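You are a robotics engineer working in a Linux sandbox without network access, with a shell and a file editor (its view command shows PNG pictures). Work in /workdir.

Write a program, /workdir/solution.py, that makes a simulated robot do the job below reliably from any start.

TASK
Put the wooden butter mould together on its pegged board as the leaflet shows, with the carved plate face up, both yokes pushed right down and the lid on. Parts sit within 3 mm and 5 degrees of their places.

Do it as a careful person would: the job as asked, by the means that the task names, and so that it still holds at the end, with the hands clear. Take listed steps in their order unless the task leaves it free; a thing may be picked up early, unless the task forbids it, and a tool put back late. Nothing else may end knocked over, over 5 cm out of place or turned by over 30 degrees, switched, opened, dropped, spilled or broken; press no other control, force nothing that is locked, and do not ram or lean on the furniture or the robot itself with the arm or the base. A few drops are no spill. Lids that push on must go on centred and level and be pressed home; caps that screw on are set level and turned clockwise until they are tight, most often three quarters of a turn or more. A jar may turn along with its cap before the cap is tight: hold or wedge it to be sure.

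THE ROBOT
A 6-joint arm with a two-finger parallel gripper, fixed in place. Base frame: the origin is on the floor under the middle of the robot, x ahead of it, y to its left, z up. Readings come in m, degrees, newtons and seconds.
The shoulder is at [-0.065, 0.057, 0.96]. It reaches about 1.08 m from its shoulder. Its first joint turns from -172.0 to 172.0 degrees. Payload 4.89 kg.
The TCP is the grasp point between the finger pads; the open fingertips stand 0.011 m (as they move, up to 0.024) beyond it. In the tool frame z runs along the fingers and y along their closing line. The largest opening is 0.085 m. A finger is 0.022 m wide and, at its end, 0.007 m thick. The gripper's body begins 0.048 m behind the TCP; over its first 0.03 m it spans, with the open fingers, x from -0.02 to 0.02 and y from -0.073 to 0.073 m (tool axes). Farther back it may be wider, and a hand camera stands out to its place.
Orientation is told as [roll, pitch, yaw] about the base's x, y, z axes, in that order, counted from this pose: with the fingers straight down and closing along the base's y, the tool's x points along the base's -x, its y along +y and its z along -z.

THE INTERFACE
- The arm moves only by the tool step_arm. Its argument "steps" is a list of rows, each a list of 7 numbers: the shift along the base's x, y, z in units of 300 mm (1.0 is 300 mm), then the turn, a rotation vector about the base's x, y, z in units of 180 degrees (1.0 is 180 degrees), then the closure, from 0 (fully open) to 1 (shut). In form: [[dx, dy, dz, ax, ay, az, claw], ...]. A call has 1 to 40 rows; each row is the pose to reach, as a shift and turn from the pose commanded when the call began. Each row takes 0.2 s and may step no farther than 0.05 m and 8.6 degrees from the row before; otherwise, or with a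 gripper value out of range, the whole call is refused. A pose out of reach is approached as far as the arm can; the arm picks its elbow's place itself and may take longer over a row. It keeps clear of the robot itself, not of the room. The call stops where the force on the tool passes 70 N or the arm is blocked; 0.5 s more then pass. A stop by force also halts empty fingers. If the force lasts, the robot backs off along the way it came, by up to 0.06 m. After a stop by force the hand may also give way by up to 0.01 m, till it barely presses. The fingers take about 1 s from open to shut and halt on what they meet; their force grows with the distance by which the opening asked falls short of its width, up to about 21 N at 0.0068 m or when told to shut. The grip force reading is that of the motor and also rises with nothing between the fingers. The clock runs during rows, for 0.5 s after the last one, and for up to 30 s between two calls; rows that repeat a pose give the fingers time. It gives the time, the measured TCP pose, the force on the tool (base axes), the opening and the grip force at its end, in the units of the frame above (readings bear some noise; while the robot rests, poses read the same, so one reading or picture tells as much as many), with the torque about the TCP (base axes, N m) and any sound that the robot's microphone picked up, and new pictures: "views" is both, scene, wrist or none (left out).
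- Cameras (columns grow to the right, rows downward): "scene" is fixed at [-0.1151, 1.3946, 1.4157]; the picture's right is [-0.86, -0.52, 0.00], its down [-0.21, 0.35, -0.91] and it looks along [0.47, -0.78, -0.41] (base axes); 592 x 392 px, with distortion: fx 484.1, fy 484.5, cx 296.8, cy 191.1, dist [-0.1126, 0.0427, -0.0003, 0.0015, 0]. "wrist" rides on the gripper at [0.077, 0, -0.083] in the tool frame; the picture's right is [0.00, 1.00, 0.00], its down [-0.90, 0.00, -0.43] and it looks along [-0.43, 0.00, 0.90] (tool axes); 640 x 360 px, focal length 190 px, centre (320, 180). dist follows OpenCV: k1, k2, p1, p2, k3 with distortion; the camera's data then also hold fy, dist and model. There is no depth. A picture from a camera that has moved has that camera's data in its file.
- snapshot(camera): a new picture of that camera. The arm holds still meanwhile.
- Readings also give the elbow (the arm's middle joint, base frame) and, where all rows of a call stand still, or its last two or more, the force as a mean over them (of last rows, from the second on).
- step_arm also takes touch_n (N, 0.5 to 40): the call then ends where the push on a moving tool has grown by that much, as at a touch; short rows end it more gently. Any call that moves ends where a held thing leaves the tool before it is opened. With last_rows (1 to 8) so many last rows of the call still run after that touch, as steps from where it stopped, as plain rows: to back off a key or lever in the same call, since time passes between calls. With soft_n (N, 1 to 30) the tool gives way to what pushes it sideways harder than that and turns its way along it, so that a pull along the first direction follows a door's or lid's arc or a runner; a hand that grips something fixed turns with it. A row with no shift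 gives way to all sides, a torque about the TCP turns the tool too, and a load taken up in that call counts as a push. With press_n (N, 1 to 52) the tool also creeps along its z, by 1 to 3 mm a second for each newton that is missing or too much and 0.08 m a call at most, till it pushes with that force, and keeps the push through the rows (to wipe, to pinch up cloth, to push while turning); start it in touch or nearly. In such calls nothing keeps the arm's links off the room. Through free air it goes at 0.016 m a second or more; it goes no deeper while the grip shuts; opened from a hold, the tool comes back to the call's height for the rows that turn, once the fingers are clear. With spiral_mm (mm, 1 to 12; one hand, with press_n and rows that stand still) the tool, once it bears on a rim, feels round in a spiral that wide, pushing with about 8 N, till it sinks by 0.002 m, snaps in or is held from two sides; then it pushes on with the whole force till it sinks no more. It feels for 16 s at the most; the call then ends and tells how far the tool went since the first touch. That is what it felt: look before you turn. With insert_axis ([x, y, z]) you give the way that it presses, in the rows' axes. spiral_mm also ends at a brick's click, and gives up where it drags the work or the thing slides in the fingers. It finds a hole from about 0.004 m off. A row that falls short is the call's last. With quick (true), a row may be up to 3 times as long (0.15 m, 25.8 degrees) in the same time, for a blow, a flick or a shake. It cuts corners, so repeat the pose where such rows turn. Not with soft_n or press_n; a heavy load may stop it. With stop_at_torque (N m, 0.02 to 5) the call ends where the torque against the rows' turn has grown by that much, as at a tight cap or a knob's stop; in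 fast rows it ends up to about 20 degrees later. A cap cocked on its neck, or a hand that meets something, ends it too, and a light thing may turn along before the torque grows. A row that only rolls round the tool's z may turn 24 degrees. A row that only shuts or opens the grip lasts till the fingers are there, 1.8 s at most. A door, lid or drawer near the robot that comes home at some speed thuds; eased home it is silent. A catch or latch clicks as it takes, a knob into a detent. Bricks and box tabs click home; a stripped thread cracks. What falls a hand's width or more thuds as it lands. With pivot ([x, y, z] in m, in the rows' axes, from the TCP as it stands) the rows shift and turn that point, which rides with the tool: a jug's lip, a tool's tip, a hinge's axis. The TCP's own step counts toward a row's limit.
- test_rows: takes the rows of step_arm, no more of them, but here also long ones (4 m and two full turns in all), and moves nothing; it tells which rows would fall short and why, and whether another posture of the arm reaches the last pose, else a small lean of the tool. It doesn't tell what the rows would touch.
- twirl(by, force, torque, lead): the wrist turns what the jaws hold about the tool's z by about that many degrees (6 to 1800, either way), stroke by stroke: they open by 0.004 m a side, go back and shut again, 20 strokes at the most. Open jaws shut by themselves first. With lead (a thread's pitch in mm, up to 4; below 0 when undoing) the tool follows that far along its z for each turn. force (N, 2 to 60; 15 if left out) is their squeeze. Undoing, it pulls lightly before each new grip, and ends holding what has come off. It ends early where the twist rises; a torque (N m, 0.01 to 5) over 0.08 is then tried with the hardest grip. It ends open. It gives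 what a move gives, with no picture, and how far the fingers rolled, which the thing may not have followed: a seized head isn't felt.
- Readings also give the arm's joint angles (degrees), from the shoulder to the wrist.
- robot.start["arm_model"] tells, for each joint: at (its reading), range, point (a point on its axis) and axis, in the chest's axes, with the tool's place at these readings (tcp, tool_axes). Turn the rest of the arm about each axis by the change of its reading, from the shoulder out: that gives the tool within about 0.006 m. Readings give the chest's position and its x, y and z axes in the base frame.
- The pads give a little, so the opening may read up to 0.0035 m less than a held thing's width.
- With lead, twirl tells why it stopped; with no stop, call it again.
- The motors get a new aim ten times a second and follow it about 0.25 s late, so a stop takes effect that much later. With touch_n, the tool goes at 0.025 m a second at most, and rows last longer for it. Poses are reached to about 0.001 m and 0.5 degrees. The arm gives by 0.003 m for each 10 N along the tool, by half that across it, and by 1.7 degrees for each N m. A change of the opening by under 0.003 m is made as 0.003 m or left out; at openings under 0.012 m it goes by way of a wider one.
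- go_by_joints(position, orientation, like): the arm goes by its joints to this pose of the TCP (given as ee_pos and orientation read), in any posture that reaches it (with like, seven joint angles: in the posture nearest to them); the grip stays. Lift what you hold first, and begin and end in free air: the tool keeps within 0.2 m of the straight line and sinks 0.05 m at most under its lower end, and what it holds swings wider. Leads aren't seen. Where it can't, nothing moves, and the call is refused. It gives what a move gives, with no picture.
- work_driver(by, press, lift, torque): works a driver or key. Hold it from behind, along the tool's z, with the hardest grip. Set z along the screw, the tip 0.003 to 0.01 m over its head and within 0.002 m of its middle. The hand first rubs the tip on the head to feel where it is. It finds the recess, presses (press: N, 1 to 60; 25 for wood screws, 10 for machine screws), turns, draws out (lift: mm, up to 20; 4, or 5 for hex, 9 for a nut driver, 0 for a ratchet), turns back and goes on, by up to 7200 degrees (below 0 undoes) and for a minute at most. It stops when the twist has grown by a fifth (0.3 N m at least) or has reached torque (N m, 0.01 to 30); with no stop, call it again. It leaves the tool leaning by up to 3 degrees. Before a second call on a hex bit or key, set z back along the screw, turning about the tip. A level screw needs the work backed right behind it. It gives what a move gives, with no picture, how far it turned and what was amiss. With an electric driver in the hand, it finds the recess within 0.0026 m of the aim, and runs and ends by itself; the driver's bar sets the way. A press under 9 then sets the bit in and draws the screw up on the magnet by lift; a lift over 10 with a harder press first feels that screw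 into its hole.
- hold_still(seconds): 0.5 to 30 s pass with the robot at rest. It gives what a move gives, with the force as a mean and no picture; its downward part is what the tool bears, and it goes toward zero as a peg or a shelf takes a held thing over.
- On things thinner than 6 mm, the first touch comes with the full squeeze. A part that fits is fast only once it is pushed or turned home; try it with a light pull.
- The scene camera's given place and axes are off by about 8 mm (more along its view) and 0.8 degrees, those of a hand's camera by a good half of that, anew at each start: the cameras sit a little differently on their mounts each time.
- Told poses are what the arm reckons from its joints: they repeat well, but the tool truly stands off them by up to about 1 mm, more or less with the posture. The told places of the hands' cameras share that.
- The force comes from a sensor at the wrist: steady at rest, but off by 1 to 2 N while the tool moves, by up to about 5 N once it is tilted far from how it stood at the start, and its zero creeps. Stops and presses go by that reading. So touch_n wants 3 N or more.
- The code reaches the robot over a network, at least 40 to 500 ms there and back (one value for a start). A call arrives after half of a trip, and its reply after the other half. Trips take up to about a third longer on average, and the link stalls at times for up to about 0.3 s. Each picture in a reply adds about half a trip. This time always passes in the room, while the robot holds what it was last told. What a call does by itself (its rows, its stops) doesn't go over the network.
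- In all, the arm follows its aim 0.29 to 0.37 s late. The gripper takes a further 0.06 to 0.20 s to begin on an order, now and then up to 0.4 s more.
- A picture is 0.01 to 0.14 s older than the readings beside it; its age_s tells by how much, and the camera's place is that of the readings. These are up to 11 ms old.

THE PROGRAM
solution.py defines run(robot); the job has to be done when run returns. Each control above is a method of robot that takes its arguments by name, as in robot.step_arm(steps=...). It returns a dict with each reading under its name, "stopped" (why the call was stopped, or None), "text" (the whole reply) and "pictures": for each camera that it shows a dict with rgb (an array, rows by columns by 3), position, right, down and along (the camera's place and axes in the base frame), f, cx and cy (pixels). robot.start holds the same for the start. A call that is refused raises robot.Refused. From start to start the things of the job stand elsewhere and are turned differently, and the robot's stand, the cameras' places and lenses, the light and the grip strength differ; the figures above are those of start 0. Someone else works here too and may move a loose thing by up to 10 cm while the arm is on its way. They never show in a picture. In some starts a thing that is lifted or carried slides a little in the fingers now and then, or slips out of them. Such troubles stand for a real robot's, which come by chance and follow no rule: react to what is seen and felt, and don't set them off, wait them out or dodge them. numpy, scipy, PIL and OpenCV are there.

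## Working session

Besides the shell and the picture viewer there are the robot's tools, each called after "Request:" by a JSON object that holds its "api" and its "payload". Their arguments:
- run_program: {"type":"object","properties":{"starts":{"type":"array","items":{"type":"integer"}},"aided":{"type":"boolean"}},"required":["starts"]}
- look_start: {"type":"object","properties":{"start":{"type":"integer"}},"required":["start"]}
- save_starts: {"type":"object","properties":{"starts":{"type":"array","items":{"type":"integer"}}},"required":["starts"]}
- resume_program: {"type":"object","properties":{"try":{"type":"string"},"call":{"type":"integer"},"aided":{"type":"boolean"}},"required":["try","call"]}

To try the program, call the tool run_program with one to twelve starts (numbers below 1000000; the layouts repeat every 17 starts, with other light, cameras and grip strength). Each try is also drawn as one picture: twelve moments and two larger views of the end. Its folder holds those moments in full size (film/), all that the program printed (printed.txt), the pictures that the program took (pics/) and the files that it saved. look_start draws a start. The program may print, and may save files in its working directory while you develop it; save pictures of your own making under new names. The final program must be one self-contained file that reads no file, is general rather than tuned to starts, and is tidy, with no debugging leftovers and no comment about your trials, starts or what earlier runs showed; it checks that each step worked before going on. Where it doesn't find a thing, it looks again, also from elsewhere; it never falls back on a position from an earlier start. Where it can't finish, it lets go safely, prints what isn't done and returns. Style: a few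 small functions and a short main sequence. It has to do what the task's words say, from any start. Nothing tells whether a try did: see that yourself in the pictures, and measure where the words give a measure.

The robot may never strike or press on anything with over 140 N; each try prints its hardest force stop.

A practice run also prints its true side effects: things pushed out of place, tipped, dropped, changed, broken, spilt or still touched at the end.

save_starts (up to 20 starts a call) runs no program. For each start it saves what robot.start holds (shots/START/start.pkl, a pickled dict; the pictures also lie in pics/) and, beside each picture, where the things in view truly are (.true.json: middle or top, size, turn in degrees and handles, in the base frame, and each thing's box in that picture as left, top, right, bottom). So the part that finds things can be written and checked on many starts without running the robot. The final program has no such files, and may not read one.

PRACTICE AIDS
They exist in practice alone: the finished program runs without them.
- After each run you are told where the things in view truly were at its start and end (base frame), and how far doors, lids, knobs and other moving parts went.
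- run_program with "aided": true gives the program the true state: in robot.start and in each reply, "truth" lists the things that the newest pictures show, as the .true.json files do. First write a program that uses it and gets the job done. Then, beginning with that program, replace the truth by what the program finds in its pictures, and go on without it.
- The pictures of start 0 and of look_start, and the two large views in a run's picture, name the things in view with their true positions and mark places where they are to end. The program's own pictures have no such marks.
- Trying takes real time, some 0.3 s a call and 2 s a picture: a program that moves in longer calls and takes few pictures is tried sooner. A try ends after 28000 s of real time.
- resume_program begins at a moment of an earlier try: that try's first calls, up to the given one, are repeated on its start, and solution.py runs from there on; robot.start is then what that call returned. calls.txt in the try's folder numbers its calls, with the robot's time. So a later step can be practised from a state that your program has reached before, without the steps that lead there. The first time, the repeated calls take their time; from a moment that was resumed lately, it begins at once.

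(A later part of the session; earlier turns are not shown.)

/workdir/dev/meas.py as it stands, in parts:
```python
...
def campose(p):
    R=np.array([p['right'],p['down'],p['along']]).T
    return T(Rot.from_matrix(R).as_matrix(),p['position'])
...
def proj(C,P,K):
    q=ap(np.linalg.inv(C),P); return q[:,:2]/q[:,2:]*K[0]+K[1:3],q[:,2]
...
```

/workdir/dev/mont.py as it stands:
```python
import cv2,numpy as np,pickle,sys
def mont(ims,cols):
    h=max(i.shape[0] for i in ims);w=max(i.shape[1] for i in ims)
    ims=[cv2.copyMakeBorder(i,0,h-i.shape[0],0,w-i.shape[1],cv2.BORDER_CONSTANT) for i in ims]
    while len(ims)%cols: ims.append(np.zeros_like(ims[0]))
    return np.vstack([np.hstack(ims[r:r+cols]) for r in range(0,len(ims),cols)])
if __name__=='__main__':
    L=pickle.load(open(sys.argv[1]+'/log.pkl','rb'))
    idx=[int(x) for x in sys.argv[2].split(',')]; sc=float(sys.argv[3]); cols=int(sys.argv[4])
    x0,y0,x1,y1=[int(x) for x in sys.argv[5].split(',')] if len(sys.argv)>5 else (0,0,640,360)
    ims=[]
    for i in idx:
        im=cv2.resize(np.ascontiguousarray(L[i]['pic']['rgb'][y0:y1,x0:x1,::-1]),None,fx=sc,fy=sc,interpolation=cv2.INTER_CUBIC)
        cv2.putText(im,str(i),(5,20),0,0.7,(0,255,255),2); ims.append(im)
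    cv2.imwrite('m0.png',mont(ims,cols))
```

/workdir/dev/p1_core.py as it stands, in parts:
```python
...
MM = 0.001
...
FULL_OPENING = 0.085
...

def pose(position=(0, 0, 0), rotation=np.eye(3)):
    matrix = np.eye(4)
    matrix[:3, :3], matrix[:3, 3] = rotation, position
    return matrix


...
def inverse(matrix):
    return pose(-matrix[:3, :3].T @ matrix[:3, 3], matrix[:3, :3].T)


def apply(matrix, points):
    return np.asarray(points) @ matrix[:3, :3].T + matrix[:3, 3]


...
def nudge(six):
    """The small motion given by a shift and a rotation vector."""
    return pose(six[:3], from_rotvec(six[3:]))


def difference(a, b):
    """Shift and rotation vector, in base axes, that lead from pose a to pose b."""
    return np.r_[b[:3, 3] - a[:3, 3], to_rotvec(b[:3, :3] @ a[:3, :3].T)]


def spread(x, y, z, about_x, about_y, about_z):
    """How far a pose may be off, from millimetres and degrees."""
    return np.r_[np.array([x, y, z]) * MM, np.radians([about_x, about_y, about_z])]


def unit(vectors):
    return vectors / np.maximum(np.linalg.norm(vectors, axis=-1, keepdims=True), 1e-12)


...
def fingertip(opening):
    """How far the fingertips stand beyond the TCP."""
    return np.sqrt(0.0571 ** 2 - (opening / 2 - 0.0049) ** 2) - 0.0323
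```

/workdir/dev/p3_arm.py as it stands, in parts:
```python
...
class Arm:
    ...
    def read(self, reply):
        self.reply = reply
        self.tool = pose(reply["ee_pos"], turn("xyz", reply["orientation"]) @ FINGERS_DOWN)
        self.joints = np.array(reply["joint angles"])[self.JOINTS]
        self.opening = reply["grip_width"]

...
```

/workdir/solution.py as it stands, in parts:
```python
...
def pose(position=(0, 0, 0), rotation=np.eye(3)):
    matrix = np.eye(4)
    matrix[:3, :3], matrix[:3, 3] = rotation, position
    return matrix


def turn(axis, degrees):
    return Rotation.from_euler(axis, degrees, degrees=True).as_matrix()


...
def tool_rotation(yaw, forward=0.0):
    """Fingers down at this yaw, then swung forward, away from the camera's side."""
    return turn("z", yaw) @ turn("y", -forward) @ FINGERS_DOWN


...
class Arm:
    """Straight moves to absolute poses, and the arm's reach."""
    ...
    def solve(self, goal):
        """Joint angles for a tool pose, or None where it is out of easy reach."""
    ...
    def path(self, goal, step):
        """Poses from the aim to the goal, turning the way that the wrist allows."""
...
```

View /workdir/m0.png

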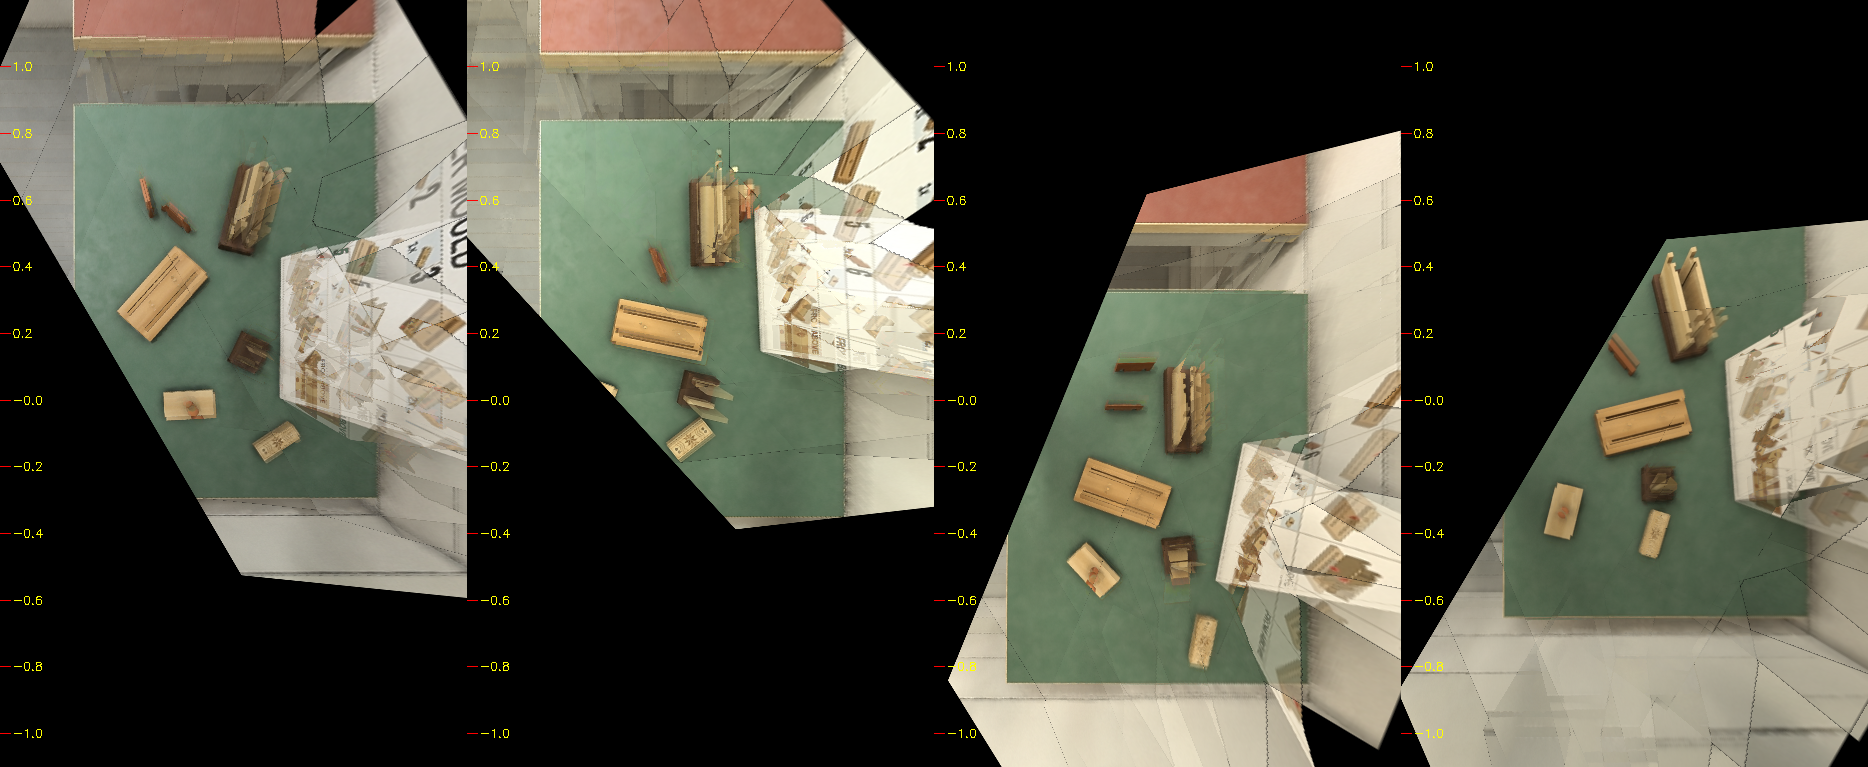

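```bash
cd /workdir; python3 - <<'EOF'
import pickle,json,numpy as np,sys,cv2
import solution as S
sys.path.insert(0,'dev'); from meas import *
class R: pass
r=R(); r.start=pickle.load(open(f'shots/7/start.pkl','rb')); a=S.Arm(r)
c=np.array((0.8,-0.702,0.765))
for fl in (0,180):
  for off in (0.03,0.045):
    for roll in (-10,0,10):
        p=c+S.turn('z',79)@[off,0,0]
        print(fl,off,roll,[f for f in range(-60,61,5) if a.solve(S.pose(p,S.turn('z',79+fl)@S.turn('x',roll)@S.tool_rotation(0,f))) is not None],end=' | ')
    print()
def ch(px):
    px=np.asarray(px,float)+4; return np.log(px[...,0]/px[...,1]),np.log(px[...,1]/px[...,2])
for i in range(17):
    v=pickle.load(open(f'shots/{i}/start.pkl','rb'))['pictures']['wrist']; im=cv2.GaussianBlur(v['rgb'],(0,0),1)
    rg,gb=ch(im); g=(rg<-0.15)&(im[...,1]>60); t=np.median(rg[g]),np.median(gb[g]); gr=ch(im[335:355,280:360].reshape(-1,3).mean(0))
    out=f'{i} table {t[0]:.2f} {t[1]:.2f} [{np.percentile(rg[g],2):.2f} {np.percentile(rg[g],98):.2f}] grip {gr[0]:.2f} {gr[1]:.2f} |'
    for x in sorted(json.load(open(f'shots/{i}/pics/000_wrist.true.json'))['things'],key=lambda x:x['name']):
        if x['name'] not in('mould board','mould lid','locking yoke'): continue
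        P=np.array(x['centre']); P[2]={'mould board':.762,'mould lid':.76,'locking yoke':.765}[x['name']]
        if x['name']!='locking yoke': P+=S.turn('z',x['yaw'])@[.05 if 'lid' in x['name'] else 0,0,0]
        uv,_=proj(campose(v),P[None],np.array([189.5,319.5,179.5])); u,w=uv[0].round().astype(int)
        if 0<=u<640 and 0<=w<200: out+=f" {x['name'][-4:]} {rg[w,u]-t[0]:.2f} {gb[w,u]-t[1]:.2f} {im[w,u,1]}"
    print(out)
EOF
```

```text
0 0.03 -10 [] | 0 0.03 0 [] | 0 0.03 10 [] | 
0 0.045 -10 [-50, -45, -40, -35, -30] | 0 0.045 0 [] | 0 0.045 10 [] | 
180 0.03 -10 [] | 180 0.03 0 [] | 180 0.03 10 [] | 
180 0.045 -10 [] | 180 0.045 0 [] | 180 0.045 10 [30, 35, 40, 45, 50] | 
0 table -0.20 0.19 [-0.23 -0.16] grip 0.02 0.05 |
1 table -0.19 0.23 [-0.22 -0.16] grip -0.00 0.10 | yoke 0.61 0.23 137 oard 0.42 0.24 196
2 table -0.16 0.25 [-0.18 -0.15] grip 0.05 0.10 |
3 table -0.18 0.19 [-0.21 -0.15] grip 0.01 0.05 | yoke 0.69 0.35 80 yoke 0.67 0.38 56 oard 0.41 0.22 193  lid 0.36 0.18 193
4 table -0.24 0.20 [-0.27 -0.19] grip -0.04 0.05 | yoke 0.63 0.27 135  lid 0.36 0.17 190
5 table -0.19 0.21 [-0.22 -0.15] grip -0.00 0.09 | yoke 0.64 0.32 89 yoke 0.62 0.27 91 oard 0.39 0.22 183  lid 0.34 0.14 184
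6 table -0.16 0.24 [-0.17 -0.15] grip 0.08 0.10 | yoke 0.65 0.28 133
7 table -0.17 0.25 [-0.19 -0.15] grip 0.03 0.12 | yoke 0.52 0.16 150 yoke 0.56 0.20 131 oard 0.40 0.23 183  lid 0.35 0.16 198
8 table -0.17 0.24 [-0.20 -0.15] grip 0.03 0.10 |
9 table -0.15 0.27 [-0.17 -0.15] grip 0.08 0.13 | yoke 0.58 0.16 139 yoke 0.64 0.24 114 oard 0.40 0.19 178  lid 0.37 0.16 174
10 table -0.16 0.25 [-0.19 -0.15] grip 0.03 0.11 | yoke 0.58 0.14 124 yoke 0.63 0.20 93 oard 0.42 0.24 168  lid 0.37 0.19 169
11 table -0.19 0.22 [-0.22 -0.16] grip 0.01 0.09 | yoke 0.58 0.25 148 yoke 0.61 0.24 126
12 table -0.18 0.21 [-0.22 -0.15] grip 0.01 0.08 | yoke 0.68 0.46 57 yoke 0.62 0.26 133 oard 0.40 0.24 195  lid 0.35 0.18 189
13 table -0.18 0.24 [-0.21 -0.15] grip 0.04 0.10 | yoke 0.59 0.20 117 yoke 0.64 0.42 50
14 table -0.21 0.23 [-0.24 -0.17] grip -0.00 0.08 |
15 table -0.20 0.21 [-0.23 -0.17] grip 0.00 0.08 | oard 0.41 0.20 188
16 table -0.21 0.20 [-0.25 -0.18] grip -0.03 0.08 | yoke 0.60 0.23 99 yoke 0.66 0.31 81 oard 0.41 0.23 169  lid 0.36 0.17 174
```

```bash
cd /workdir; cat > dev/p2_vision.py <<'EOF'

# ---------------------------------------------------------------- models

def box(half_length, half_width, bottom, top, x=0.0, y=0.0):
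    return np.array([[x - half_length, y - half_width, bottom], [x + half_length, y + half_width, top]]) * MM


def lattice(*coordinates):
    return np.stack(np.meshgrid(*coordinates, indexing="ij"), -1)


def skin_of(boxes, pitch):
    """Points all over the faces of these boxes."""
    points = []
    for low, high in boxes:
        grid = lattice(*[np.linspace(a, b, int((b - a) / pitch) + 2) for a, b in zip(low, high)])
        points.append(grid[((grid == low) | (grid == high)).any(-1)])
    return np.vstack(points)


class Shape:
    """Boxes less cuts, with x the long way and z up.  Bumps are round bits without sharp edges."""

    def __init__(self, colour, solids, cuts=(), bumps=(), pitch=0.005):
        planes = [np.unique([b[:, axis] for b in [*solids, *cuts]]) for axis in range(3)]
        centres = lattice(*[(p[1:] + p[:-1]) / 2 for p in planes])
        filled = np.zeros(centres.shape[:3], bool)
        for index, (low, high) in enumerate([*solids, *cuts]):
            filled[((centres > low) & (centres < high)).all(-1)] = index < len(solids)
        cells = np.stack([lattice(*[p[:-1] for p in planes]), lattice(*[p[1:] for p in planes])], -2)
        self.colour = colour
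        self.boxes = np.array([*cells[filled], *bumps])
        self.bounds = np.array([[p[0] for p in planes], [p[-1] for p in planes]])
        self.size = self.bounds[1] - self.bounds[0]
        self.centre = self.bounds.mean(0)
        self.skin = skin_of([*solids, *bumps], pitch)
        self.middles, self.spans, self.faces = map(np.array, zip(*self.edge_pieces(planes, filled)))

    @staticmethod
    def edge_pieces(planes, filled):
        """Short pieces of the outside edges: middle, span and the normals of their two faces."""
        for a, b, c in ((0, 1, 2), (1, 2, 0), (2, 0, 1)):
            cell = np.pad(filled, 1).transpose(a, b, c)[1:-1]
            around = np.stack([cell[:, :-1, :-1], cell[:, :-1, 1:], cell[:, 1:, :-1], cell[:, 1:, 1:]], -1)
            for i, j, k in np.argwhere(around.sum(-1) == 1):
                start, length = planes[a][i], planes[a][i + 1] - planes[a][i]
                corner, axes = around[i, j, k].argmax(), np.eye(3)[[a, b, c]]
                faces = axes[1:] * [[1 - 2 * (corner // 2)], [1 - 2 * (corner % 2)]]
                count = round(length / np.clip(length / 4, 0.005, 0.009))
                for n in range(count):
                    middle = np.array([start + (n + 0.5) * length / count, planes[b][j], planes[c][k]]) @ axes
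                    yield middle, axes[0] * length / count, faces


BOTH = (-1, 1)
BEVEL = 0.8 * MM
BOARD = Shape("pale", [box(130, 65, 0, 22)], [box(113.7, 6.7, 12, 22, y=34 * s) for s in BOTH],
              [box(4, 4, 22, 30, x=48 * s) for s in BOTH])
PLATE = Shape("pale", [box(64, 27, 0, 16)])
SIDE = Shape("pale", [box(113, 6, 0, 72)],
             [box(6.7, 2.6, 0, 72, x=71 * s, y=3.4) for s in BOTH] + [box(7.7, 6, 60, 72, x=94 * s) for s in BOTH])
END = Shape("pale", [box(32.5, 6, 0, 62)])
YOKE = Shape("red", [box(54, 7, 0, 38)], [box(6.7, 7, 0, 12, x=34 * s) for s in BOTH])
LID = Shape("pale", [box(64, 27, 0, 12), box(74, 40, 12, 19)], bumps=[box(15, 15, 19, 50)])
LONG_HOLDER = Shape("wood", [box(125, 50, 0, 22)])
SHORT_HOLDER = Shape("wood", [box(50, 45, 0, 22)])
LEAFLET = Shape("white", [box(210, 96, 0, 2)], pitch=0.015,
                bumps=[box(210, 96 - 16 * n, 44 * n, 44 * n + 44, y=16 * n) for n in range(6)])


class Thing:
    def __init__(self, name, shape, stands_at=0.0):
        self.name, self.shape, self.stands_at = name, shape, stands_at
        self.pose = None

    @property
    def centre(self):
        return apply(self.pose, self.shape.centre)

    @property
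    def skin(self):
        return apply(self.pose, self.shape.skin)

    def hides(self, points, eye):
        """Which of the points this thing hides from the eye."""
        back = inverse(self.pose)
        points = apply(back, points)
        rays = unit(apply(back, eye) - points) + 1e-9
        hidden = np.zeros(len(points), bool)
        near = np.linalg.norm(np.cross(self.shape.centre - points, rays), axis=1) < np.linalg.norm(self.shape.size)
        depths = (self.shape.boxes - points[near, None, None]) / rays[near, None, None]
        enter, leave = depths.min(2).max(-1), depths.max(2).min(-1)
        hidden[near] = (leave > np.maximum(enter, 0) + 0.3 * MM).any(1)
        return hidden


def hand_slabs(opening):
    """The hand as rounded slabs, mirrored in y: x from, x to, (y, z) of both ends, radius."""
    h, t = opening / 2 / MM, fingertip(opening) / MM
    crank = np.radians(39 - 46 * opening / FULL_OPENING)
    knuckle = 30.6 + 31.7 * np.cos(crank), -83 + 31.7 * np.sin(crank)
    return MM * np.array([[-11, 11, h + 3.7, t - 3.7, h + 3.7, t - 36, 3.7],
                          [-8, 8, h + 8, t - 20, h + 8, t - 44, 6],
                          [-13.5, 13.5, h + 8, t - 44.6, h + 26, t - 50.6, 6],
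                          [-19.5, 19.5, h + 7.8, t - 44.6, 12.7, -76.6, 6],
                          [-13.5, 13.5, h + 26, t - 50.6, *knuckle, 6.5],
                          [-20, 20, 0, -68, 15, -68, 20],
                          [-60, 40, 0, -120, 0, -280, 40],
                          [40, 100, 0, -100, 5, -100, 25]])


def slab_points(slab):
    x0, x1, y0, z0, y1, z1, radius = slab
    return np.array([[x, y + radius * np.cos(a), z + radius * np.sin(a)] for x in (x0, x1)
                     for y, z in ((y0, z0), (y1, z1)) for a in np.arange(8) * np.pi / 4])


# ---------------------------------------------------------------- pictures

class View:
    """One wrist picture.  The mount is a shared, growing correction of the camera's told place."""

    def __init__(self, picture, tool, opening, mount):
        self.image = cv2.GaussianBlur(picture["rgb"].astype(np.float32), (0, 0), 0.6)
        axes = Rotation.from_matrix(np.array([picture["right"], picture["down"], picture["along"]]).T)
        self.told = pose(picture["position"], axes.as_matrix())
        self.focal, self.middle = picture["f"], np.array([picture["cx"], picture["cy"]]) - 0.5
        self.tool, self.opening, self.mount = tool, opening, mount
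        self.clear = self.beside_the_hand()

    @property
    def camera(self):
        return self.told @ self.mount

    def project(self, points):
        local = apply(inverse(self.camera), points)
        return (local[..., :2] / np.maximum(local[..., 2:], 1e-3) * self.focal + self.middle).astype(np.float32)

    def beside_the_hand(self):
        """Mask of the pixels that neither the hand nor the picture's border spoils."""
        mask = np.zeros(self.image.shape[:2], np.float32)
        mask[3:-3, 3:-3] = 1
        for slab, side in itertools.product(hand_slabs(self.opening)[:6], BOTH):
            outline = self.project(apply(self.tool, slab_points(slab) * [1, side, 1]))
            cv2.fillConvexPoly(mask, cv2.convexHull(outline.round().astype(np.int32)), 0)
        calibrated = not np.allclose(self.mount, np.eye(4))
        return cv2.erode(mask, np.ones((5, 5) if calibrated else (31, 31)), borderValue=1) * mask

    def sample(self, layer, points):
        pixels = self.project(points)
        return cv2.remap(layer, pixels.reshape(-1, *pixels.shape[-2:]), None, cv2.INTER_LINEAR)

    def coloured(self, colour):
        """Mask of one class of colours, balanced on the grey body of the hand."""
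        red, green, blue = np.log(self.image + 4).transpose(2, 0, 1)
        hand = np.s_[-22:-4, 290:350]
        redness, warmth = red - green - (red - green)[hand].mean(), red - blue - (red - blue)[hand].mean()
        table = cv2.blur(redness, (3, 3)) < -0.1
        brightness = green - np.median(green[table]) if table.any() else green - green.mean()
        wood = (warmth > 0.2) & (redness > 0)
        return {"table": table, "wood": wood, "red": wood & (redness > 0.27),
                "pale": wood & (redness < 0.33) & (brightness > -0.35),
                "white": ~table & (brightness > 0)}[colour].astype(np.float32)


# ---------------------------------------------------------------- fitting models to edges

class Edges:
    """The visible edge pieces of some things in one view, and the picture's edges across each."""

    STEP = 0.25

    def __init__(self, view, things, others):
        eye = view.camera[:3, 3]
        corners = np.vstack([apply(t.pose, t.shape.middles) for t in things])
        spans = np.vstack([t.shape.spans @ t.pose[:3, :3].T for t in things])
        faces = np.vstack([t.shape.faces @ t.pose[:3, :3].T for t in things])
        facing = np.einsum("nfk,nk->nf", faces, unit(eye - corners))
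        crease = facing.min(1) > 0
        rounding = unit(np.einsum("nfk,nf->nk", faces, np.where(crease[:, None], 1, np.abs(facing[:, ::-1]))))
        points = corners + BEVEL * (rounding - faces.sum(1))
        ends = np.stack([points - 0.35 * spans, points + 0.35 * spans], 1)
        along = np.diff(view.project(ends), axis=1)[:, 0]
        seen = (facing.max(1) > 0) & (~crease | (facing.min(1) > 0.12)) & (np.linalg.norm(along, axis=1) > 1)
        seen &= view.sample(view.clear, ends)[0 if ends.ndim == 2 else slice(None)].min(1) > 0.9
        for thing in [*things, *others]:
            seen[seen] = ~thing.hides(corners[seen], eye)
        self.view, self.points, self.along = view, points[seen], along[seen]
        self.pixels = view.project(self.points)
        self.across = unit(self.along[:, ::-1] * [-1, 1])
        self.weights = np.where(crease[seen], 0.4, 1.0)
        self.local = apply(inverse(view.camera), self.points)
        slant = (self.across * self.local[:, :2]).sum(1) / self.local[:, 2]
        self.gradient = np.c_[self.across, -slant] * view.focal / self.local[:, 2:]

    def by_motion(self, frame):
        """Pixels across each piece for small motions of the things in this frame."""
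        gradient = self.gradient @ self.view.camera[:3, :3].T @ frame[:3, :3]
        return np.hstack([gradient, np.cross(apply(inverse(frame), self.points), gradient)])

    def by_mount(self):
        return -np.hstack([self.gradient, np.cross(self.local, self.gradient)])

    def peaks(self, reach):
        """Strength (0 to 1) of the picture's edges at offsets up to reach pixels across each piece."""
        offsets = np.arange(-reach - 0.5, reach + 0.6, self.STEP)
        line = self.pixels[:, None] + offsets[:, None] * self.across[:, None]
        profile = np.mean([cv2.remap(self.view.image, (line + t * self.along[:, None]).astype(np.float32), None,
                                     cv2.INTER_CUBIC, borderMode=cv2.BORDER_REPLICATE)
                           for t in np.linspace(-0.5, 0.5, 5)], axis=0)
        slope = cv2.blur(np.linalg.norm(profile[:, 4:] - profile[:, :-4], axis=2), (3, 1))
        peak = (slope >= cv2.dilate(slope, np.ones((1, 7)))) & (slope > 0.4 * cv2.dilate(slope, np.ones((1, 25))))
        return peak * slope ** 2 / (slope ** 2 + 60)


def gather(edges, reach):
    """Offsets, and edge strengths and weights of the pieces, over several views."""
    strengths = np.vstack([e.peaks(reach) for e in edges])
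    return np.linspace(-reach, reach, strengths.shape[1]), strengths, np.concatenate([e.weights for e in edges])


def visible_edges(views, things, others):
    return [e for e in (Edges(view, things, others) for view in views) if len(e.points)]


def roam(edges, slopes, sigma):
    """The motion, within about sigma, that lays most pieces on edges: an annealed random search."""
    blur = np.median(np.linalg.norm(slopes * sigma, axis=1))
    reach = int(np.clip(2.5 * np.percentile(np.linalg.norm(slopes * sigma, axis=1), 80), 3, 45))
    offsets, strengths, weights = gather(edges, reach)
    rng = np.random.default_rng(0)
    chosen = rng.permutation(len(weights))[:250]
    strengths, weights, slopes = strengths[chosen] * weights[chosen, None], weights[chosen], slopes[chosen]
    elite, scale = np.zeros((1, len(sigma))), 1.0
    while True:
        width = max(0.8, 0.25 * blur * scale)
        merit = np.zeros_like(strengths)
        for size in (0.5, 1.0, 1.6):
            merit += cv2.dilate(strengths, np.ones((1, 1 + 2 * int(size * width / Edges.STEP))))
        merit[:, [0, -1]] = 0
        tries = np.vstack([elite, elite[rng.integers(len(elite), size=2500)]
                           + rng.normal(size=(2500, len(sigma))) * sigma * scale])
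        index = np.clip((tries @ slopes.T + reach) / Edges.STEP + 0.5, 0, len(offsets) - 1).astype(int)
        score = merit[np.arange(len(weights)), index].sum(1) / weights.sum() / 3
        score -= 0.004 * ((tries / (sigma + 1e-9)) ** 2).sum(1)
        elite = tries[np.argsort(-score)[:40]]
        if blur * scale < 1:
            return elite[0]
        scale *= 0.55


def settle(edges, slopes, sigma, moved):
    """Robust least squares on the nearest edges, with a prior that counts the motion so far."""
    offsets, strengths, weights = gather(edges, 4)
    scaled, change = slopes * sigma, np.zeros(len(sigma))
    for width in (1.5, 1.0, 0.7, 0.5):
        misses = offsets - (scaled @ change)[:, None]
        merit = strengths / (1 + (misses / width) ** 2) ** 2
        trust = merit.max(1) * weights / 0.7 ** 2
        change = np.linalg.solve(scaled.T * trust @ scaled + np.eye(len(sigma)),
                                 scaled.T @ (trust * offsets[merit.argmax(1)]) - moved / (sigma + 1e-9))
    return change * sigma


def support(views, things, others):
    """The share of the visible edge pieces that lie on edges of the pictures."""
    edges = visible_edges(views, things, others)
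    if sum(len(e.points) for e in edges) < 6:
        return 0.0
    offsets, strengths, weights = gather(edges, 4)
    return float(np.average((strengths * np.exp(-(offsets / 1.4) ** 4)).max(1), weights=weights))


def fit(views, things, others, sigma, frame=None, mount_sigma=np.zeros(6)):
    """Move the things as one body (and the camera's mount, if free) onto the edges.  Gives the support."""
    frame = pose(things[0].centre) if frame is None else frame
    sigma, moved = np.r_[sigma, mount_sigma], np.zeros(12)
    for stage in range(4):
        edges = visible_edges(views, things, others)
        if not edges:
            return 0.0
        slopes = np.vstack([np.hstack([e.by_motion(frame), e.by_mount()]) for e in edges])
        change = roam(edges, slopes, sigma / (1 + 3 * stage)) if stage < 2 else settle(edges, slopes, sigma, moved)
        moved += change
        motion = frame @ nudge(change[:6]) @ inverse(frame)
        for thing in things:
            thing.pose = motion @ thing.pose
        views[0].mount[:] = views[0].mount @ nudge(change[6:])
    return support(views, things, others)


# ---------------------------------------------------------------- searching

def outlines(views, colour, size, height, low, high, count=4, cell=0.003):
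    """The likeliest places (x, y, yaw) of a level rectangle of this colour and size at this height."""
    grid = lattice(np.arange(low[0], high[0], cell), np.arange(low[1], high[1], cell), [height])[:, :, 0]
    ridges, filled, seen = 0j, 0.0, 1e-3
    for view in views:
        clear = cv2.erode(view.sample(view.clear, grid), np.ones((3, 3)))
        image = view.sample(view.image, grid)
        slope = cv2.Sobel(image, -1, 0, 1, scale=1 / 8) + 1j * cv2.Sobel(image, -1, 1, 0, scale=1 / 8)
        ridges = ridges + clear * (slope ** 2).sum(2) / ((np.abs(slope) ** 2).sum(2) + 100)
        filled = filled + clear * view.sample(view.coloured(colour), grid)
        seen = seen + clear
    ridges, filled = (ridges / seen).astype(np.complex64), (filled / seen).astype(np.float32)
    radius = int(np.hypot(*size) / 2 / cell) + 3
    window = lattice(*[np.arange(-radius, radius + 1) * cell] * 2)
    best, best_yaw = np.full(filled.shape, -1.0), np.zeros(filled.shape)
    for yaw in np.arange(0, 180, min(8, np.degrees(3.5 * cell / max(size)))):
        beyond = np.abs(window @ turn("z", yaw)[:2, :2]) - np.array(size) / 2
        ends, flanks = [(np.exp(-(beyond[..., a] / cell / 1.2) ** 2) * (beyond[..., 1 - a] < 0)) for a in (0, 1)]
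        inside = (beyond.max(-1) < -cell / 2).astype(float)
        border = 0.4 * ends / ends.sum() - 0.6 * flanks / flanks.sum()
        score = cv2.filter2D((ridges * np.exp(-2j * np.radians(yaw))).real.astype(np.float32), -1, border)
        score += 0.6 * cv2.filter2D(filled, -1, inside / inside.sum())
        best_yaw[score > best], best = yaw, np.maximum(score, best)
    peaks = np.argwhere((best == cv2.dilate(best, np.ones((9, 9)))) & (best > 0.55))
    return [(*grid[i, j, :2], best_yaw[i, j]) for i, j in sorted(peaks, key=lambda p: -best[tuple(p)])[:count]]
EOF
cat > dev/t1.py <<'EOF'
import sys,time,pickle;sys.path.insert(0,'dev')
exec(open('dev/p1_core.py').read()+open('dev/p2_vision.py').read())
from mont import mont
SH={'mould board':BOARD,'carved plate':PLATE,'long mould side':SIDE,'short mould end':END,'locking yoke':YOKE,'mould lid':LID}
def load(s,run='006'):
    D=pickle.load(open(f'runs/{run}_start{s}/log.pkl','rb'))
    for l in D['log']: l['pic']['rgb']=cv2.imdecode(l['pic']['rgb'],1)
    things=[]
    for t in D['truth']:
        if t['name'] in SH:
            x=Thing(t['name'],SH[t['name']],t['foot_top_z'][0]-.74); x.pose=pose([*t['centre'][:2],t['foot_top_z'][0]],turn('z',t['yaw']+(90 if t['size'][0]<t['size'][1] else 0))); x.true=x.pose.copy(); things.append(x)
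    for nm,sh in (('long mould side',LONG_HOLDER),('short mould end',SHORT_HOLDER)):
        a,b=[t for t in things if t.name==nm]; h=Thing('holder',sh); h.pose=pose((a.pose[:3,3]+b.pose[:3,3])/2-[0,0,.01],a.pose[:3,:3]@turn('z',90*(sh is SHORT_HOLDER))); h.true=h.pose.copy(); things.append(h)
    return D['log'],things
def draw(v,things,others,sc=2):
    im=v.image[...,::-1]*(0.6+0.4*v.clear[...,None]); im=cv2.resize(im.clip(0,255).astype(np.uint8),None,fx=sc,fy=sc,interpolation=cv2.INTER_CUBIC)
    e=Edges(v,things,others)
    if len(e.points):
        o,st,w=gather([e],4); q=(st*np.exp(-(o/1.4)**4)).max(1)
        for p,a,k in zip(e.pixels,e.along,q):
            cv2.line(im,tuple((((p-a/3+.5)*sc-.5)*16).astype(int)),tuple((((p+a/3+.5)*sc-.5)*16).astype(int)),(255,0,0) if k>.5 else (0,0,255),1,cv2.LINE_AA,4)
    return im
def fmt(d): return str(np.r_[d[:3]*1e3,np.degrees(d[3:])].round(2).tolist())
def calibrated(log,things):
    mount=np.eye(4); mk=lambda tag:[View(l['pic'],l['tool'],l['opening'],mount) for l in log if l['tag']==tag]
    b=things[0]; V=mk('cal')
    s1=fit(V,[b],things[1:],spread(5,5,3,0,0,1),mount_sigma=spread(4,4,6,.5,.5,.5))
    V=mk('cal'); s2=fit(V,[b],things[1:],spread(1,1,1,0,0,.3),mount_sigma=spread(1,1,1,.2,.2,.2))
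    return mount,mk,(s1,s2)
if __name__=='__main__':
  ims=[]
  for s in range(9):
    log,things=load(s); t0=time.time(); mount,mk,sup=calibrated(log,things)
    print(s,np.round(sup,2),'mount',fmt(difference(np.eye(4),mount)),'board',fmt(difference(things[0].true,things[0].pose)),round(time.time()-t0,1))
    out=''
    for l in log:
        if l['tag'] in SH:
            v=View(l['pic'],l['tool'],l['opening'],mount); t=min([t for t in things if t.name==l['tag']],key=lambda t:np.linalg.norm(t.centre[:2]-l['tool'][:2,3]))
            t.pose=nudge(np.zeros(6))@t.pose@nudge(spread(4,-4,0,0,0,3))
            o=[x for x in things if x is not t]; q=fit([v],[t],o,spread(5,5,0.3,0,0,4)); d=difference(t.true,t.pose)
            out+=f" {t.name[-4:]} {q:.2f} {d[0]*1e3:.1f},{d[1]*1e3:.1f},{np.degrees(d[5]):.1f} |"
            if s==2 and len(ims)<4: ims.append(draw(v,[t],o,1.4))
    print('   ',out)
  cv2.imwrite('m0.png',mont(ims,2))
EOF
python3 dev/t1.py
```

```text
0 [0.98 0.98] mount [2.1, -3.67, -6.14, -0.14, -0.06, 0.45] board [1.14, 0.53, -0.19, 0.0, 0.0, -0.34] 0.4
     late 0.99 0.9,0.8,-0.7 | side 0.99 0.1,0.5,-0.4 |  end 0.97 1.2,0.5,-0.1 | yoke 0.93 0.2,0.9,0.2 | side 0.99 0.4,0.3,-0.4 |  end 0.99 -0.0,0.9,-0.1 | yoke 0.84 5.8,-4.1,-0.5 |  lid 0.99 0.7,0.9,-0.3 |
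1 [0.99 0.99] mount [4.92, 0.35, -0.54, 0.02, 0.09, 0.16] board [0.77, 0.09, -0.26, 0.0, 0.0, -0.37] 0.4
     late 0.93 1.7,0.3,-0.2 | side 0.99 1.0,-0.4,0.1 |  end 1.00 0.7,-0.2,-0.1 | side 0.99 1.0,-0.5,0.1 |  end 1.00 0.2,-0.6,-0.4 | yoke 0.95 1.1,-0.5,0.2 |  lid 0.99 1.0,-0.0,-0.0 |
2 [0.99 0.99] mount [-0.23, 1.26, -11.58, 0.24, 0.05, -0.06] board [1.07, -0.11, -1.06, 0.0, 0.0, -0.69] 0.5
     late 0.98 -0.1,-0.2,0.3 | side 0.97 0.5,0.3,-0.4 |  end 1.00 -0.4,-0.0,-0.3 | yoke 0.85 5.3,-4.0,-0.4 | side 0.92 0.8,-1.3,-0.4 |  end 0.99 -0.7,0.3,-0.3 | yoke 0.85 6.4,-2.3,0.1 |  lid 0.99 -0.1,-0.2,-0.7 |
3 [0.98 0.98] mount [-0.66, -1.01, -5.12, 0.17, -0.38, 0.11] board [-0.35, -0.83, -0.74, 0.0, 0.0, -0.11] 0.4
     late 0.99 -0.1,0.1,0.6 | side 0.98 -0.2,-0.6,-0.3 |  end 0.97 1.0,-0.1,-0.2 | yoke 0.97 -0.5,0.1,0.2 | side 0.97 -0.3,0.2,-0.3 |  end 0.98 -0.3,-0.1,-0.1 | yoke 0.95 -0.3,-0.7,0.3 |  lid 0.99 -0.1,0.2,-0.2 |
4 [0.98 0.98] mount [-1.27, 4.35, -2.99, 0.28, 0.09, -0.13] board [0.24, 0.34, 0.4, 0.0, 0.0, 0.75] 0.5
     late 0.99 -0.2,0.1,0.9 | side 0.99 -1.1,0.3,0.5 |  end 0.99 -0.4,-0.1,0.4 | yoke 0.98 -0.2,0.1,0.3 | side 0.99 -0.6,0.2,0.5 |  end 0.99 0.1,0.5,0.7 | yoke 0.95 0.0,-0.1,0.8 |  lid 0.99 -0.0,-0.1,0.9 |
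5 [0.98 0.98] mount [-3.87, 3.71, -10.28, -0.13, -0.17, -0.07] board [0.45, -0.5, 0.42, 0.0, 0.0, 0.08] 0.5
     late 1.00 0.3,0.5,-0.6 | side 0.99 0.1,-0.4,-0.5 |  end 1.00 0.3,0.1,0.0 | yoke 0.98 0.3,-0.3,-0.3 | side 0.99 0.1,-0.7,-0.4 |  end 1.00 0.2,-0.0,0.0 | yoke 0.97 0.5,-0.1,-0.5 |  lid 1.00 0.6,-0.2,-0.4 |
6 [0.98 0.98] mount [-2.72, 0.49, 1.86, 0.3, 0.08, 0.27] board [0.51, 1.35, 0.2, 0.0, 0.0, 0.02] 0.4
     late 0.94 1.2,1.2,-0.6 | side 0.98 0.8,0.8,-0.5 |  end 0.99 0.7,1.1,-0.5 | yoke 0.97 0.3,0.4,-0.0 | side 0.97 0.6,1.1,-0.5 |  end 0.99 1.1,1.2,-0.4 | yoke 0.95 0.5,0.7,0.0 |  lid 0.99 0.3,0.5,-0.5 |
7 [0.97 0.97] mount [2.68, -0.61, -8.84, 0.04, 0.78, -0.49] board [0.86, 0.28, 0.46, 0.0, 0.0, 0.24] 0.5
     side 0.99 1.2,1.3,0.3 |  end 0.99 1.7,1.6,1.1 | yoke 0.97 0.7,0.3,0.4 | side 0.99 1.3,1.2,0.3 |  end 0.99 1.1,0.8,1.0 | yoke 0.94 1.3,0.9,0.6 |  lid 0.99 1.3,0.5,0.7 |
8 [0.95 0.95] mount [-2.89, 2.13, 2.35, 0.05, 0.91, -0.02] board [-0.71, -0.44, -0.09, 0.0, 0.0, 0.72] 0.5
     late 0.92 -0.7,-0.8,-0.1 | side 0.97 -1.5,-0.2,-0.0 |  end 0.98 -0.9,-0.5,0.3 | yoke 0.91 -0.3,0.2,0.5 | side 0.97 -1.0,-0.3,-0.0 |  end 0.99 -1.0,-0.3,0.1 | yoke 0.94 -1.0,-0.6,0.4 |  lid 0.98 -0.6,-0.3,-0.1 |
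```

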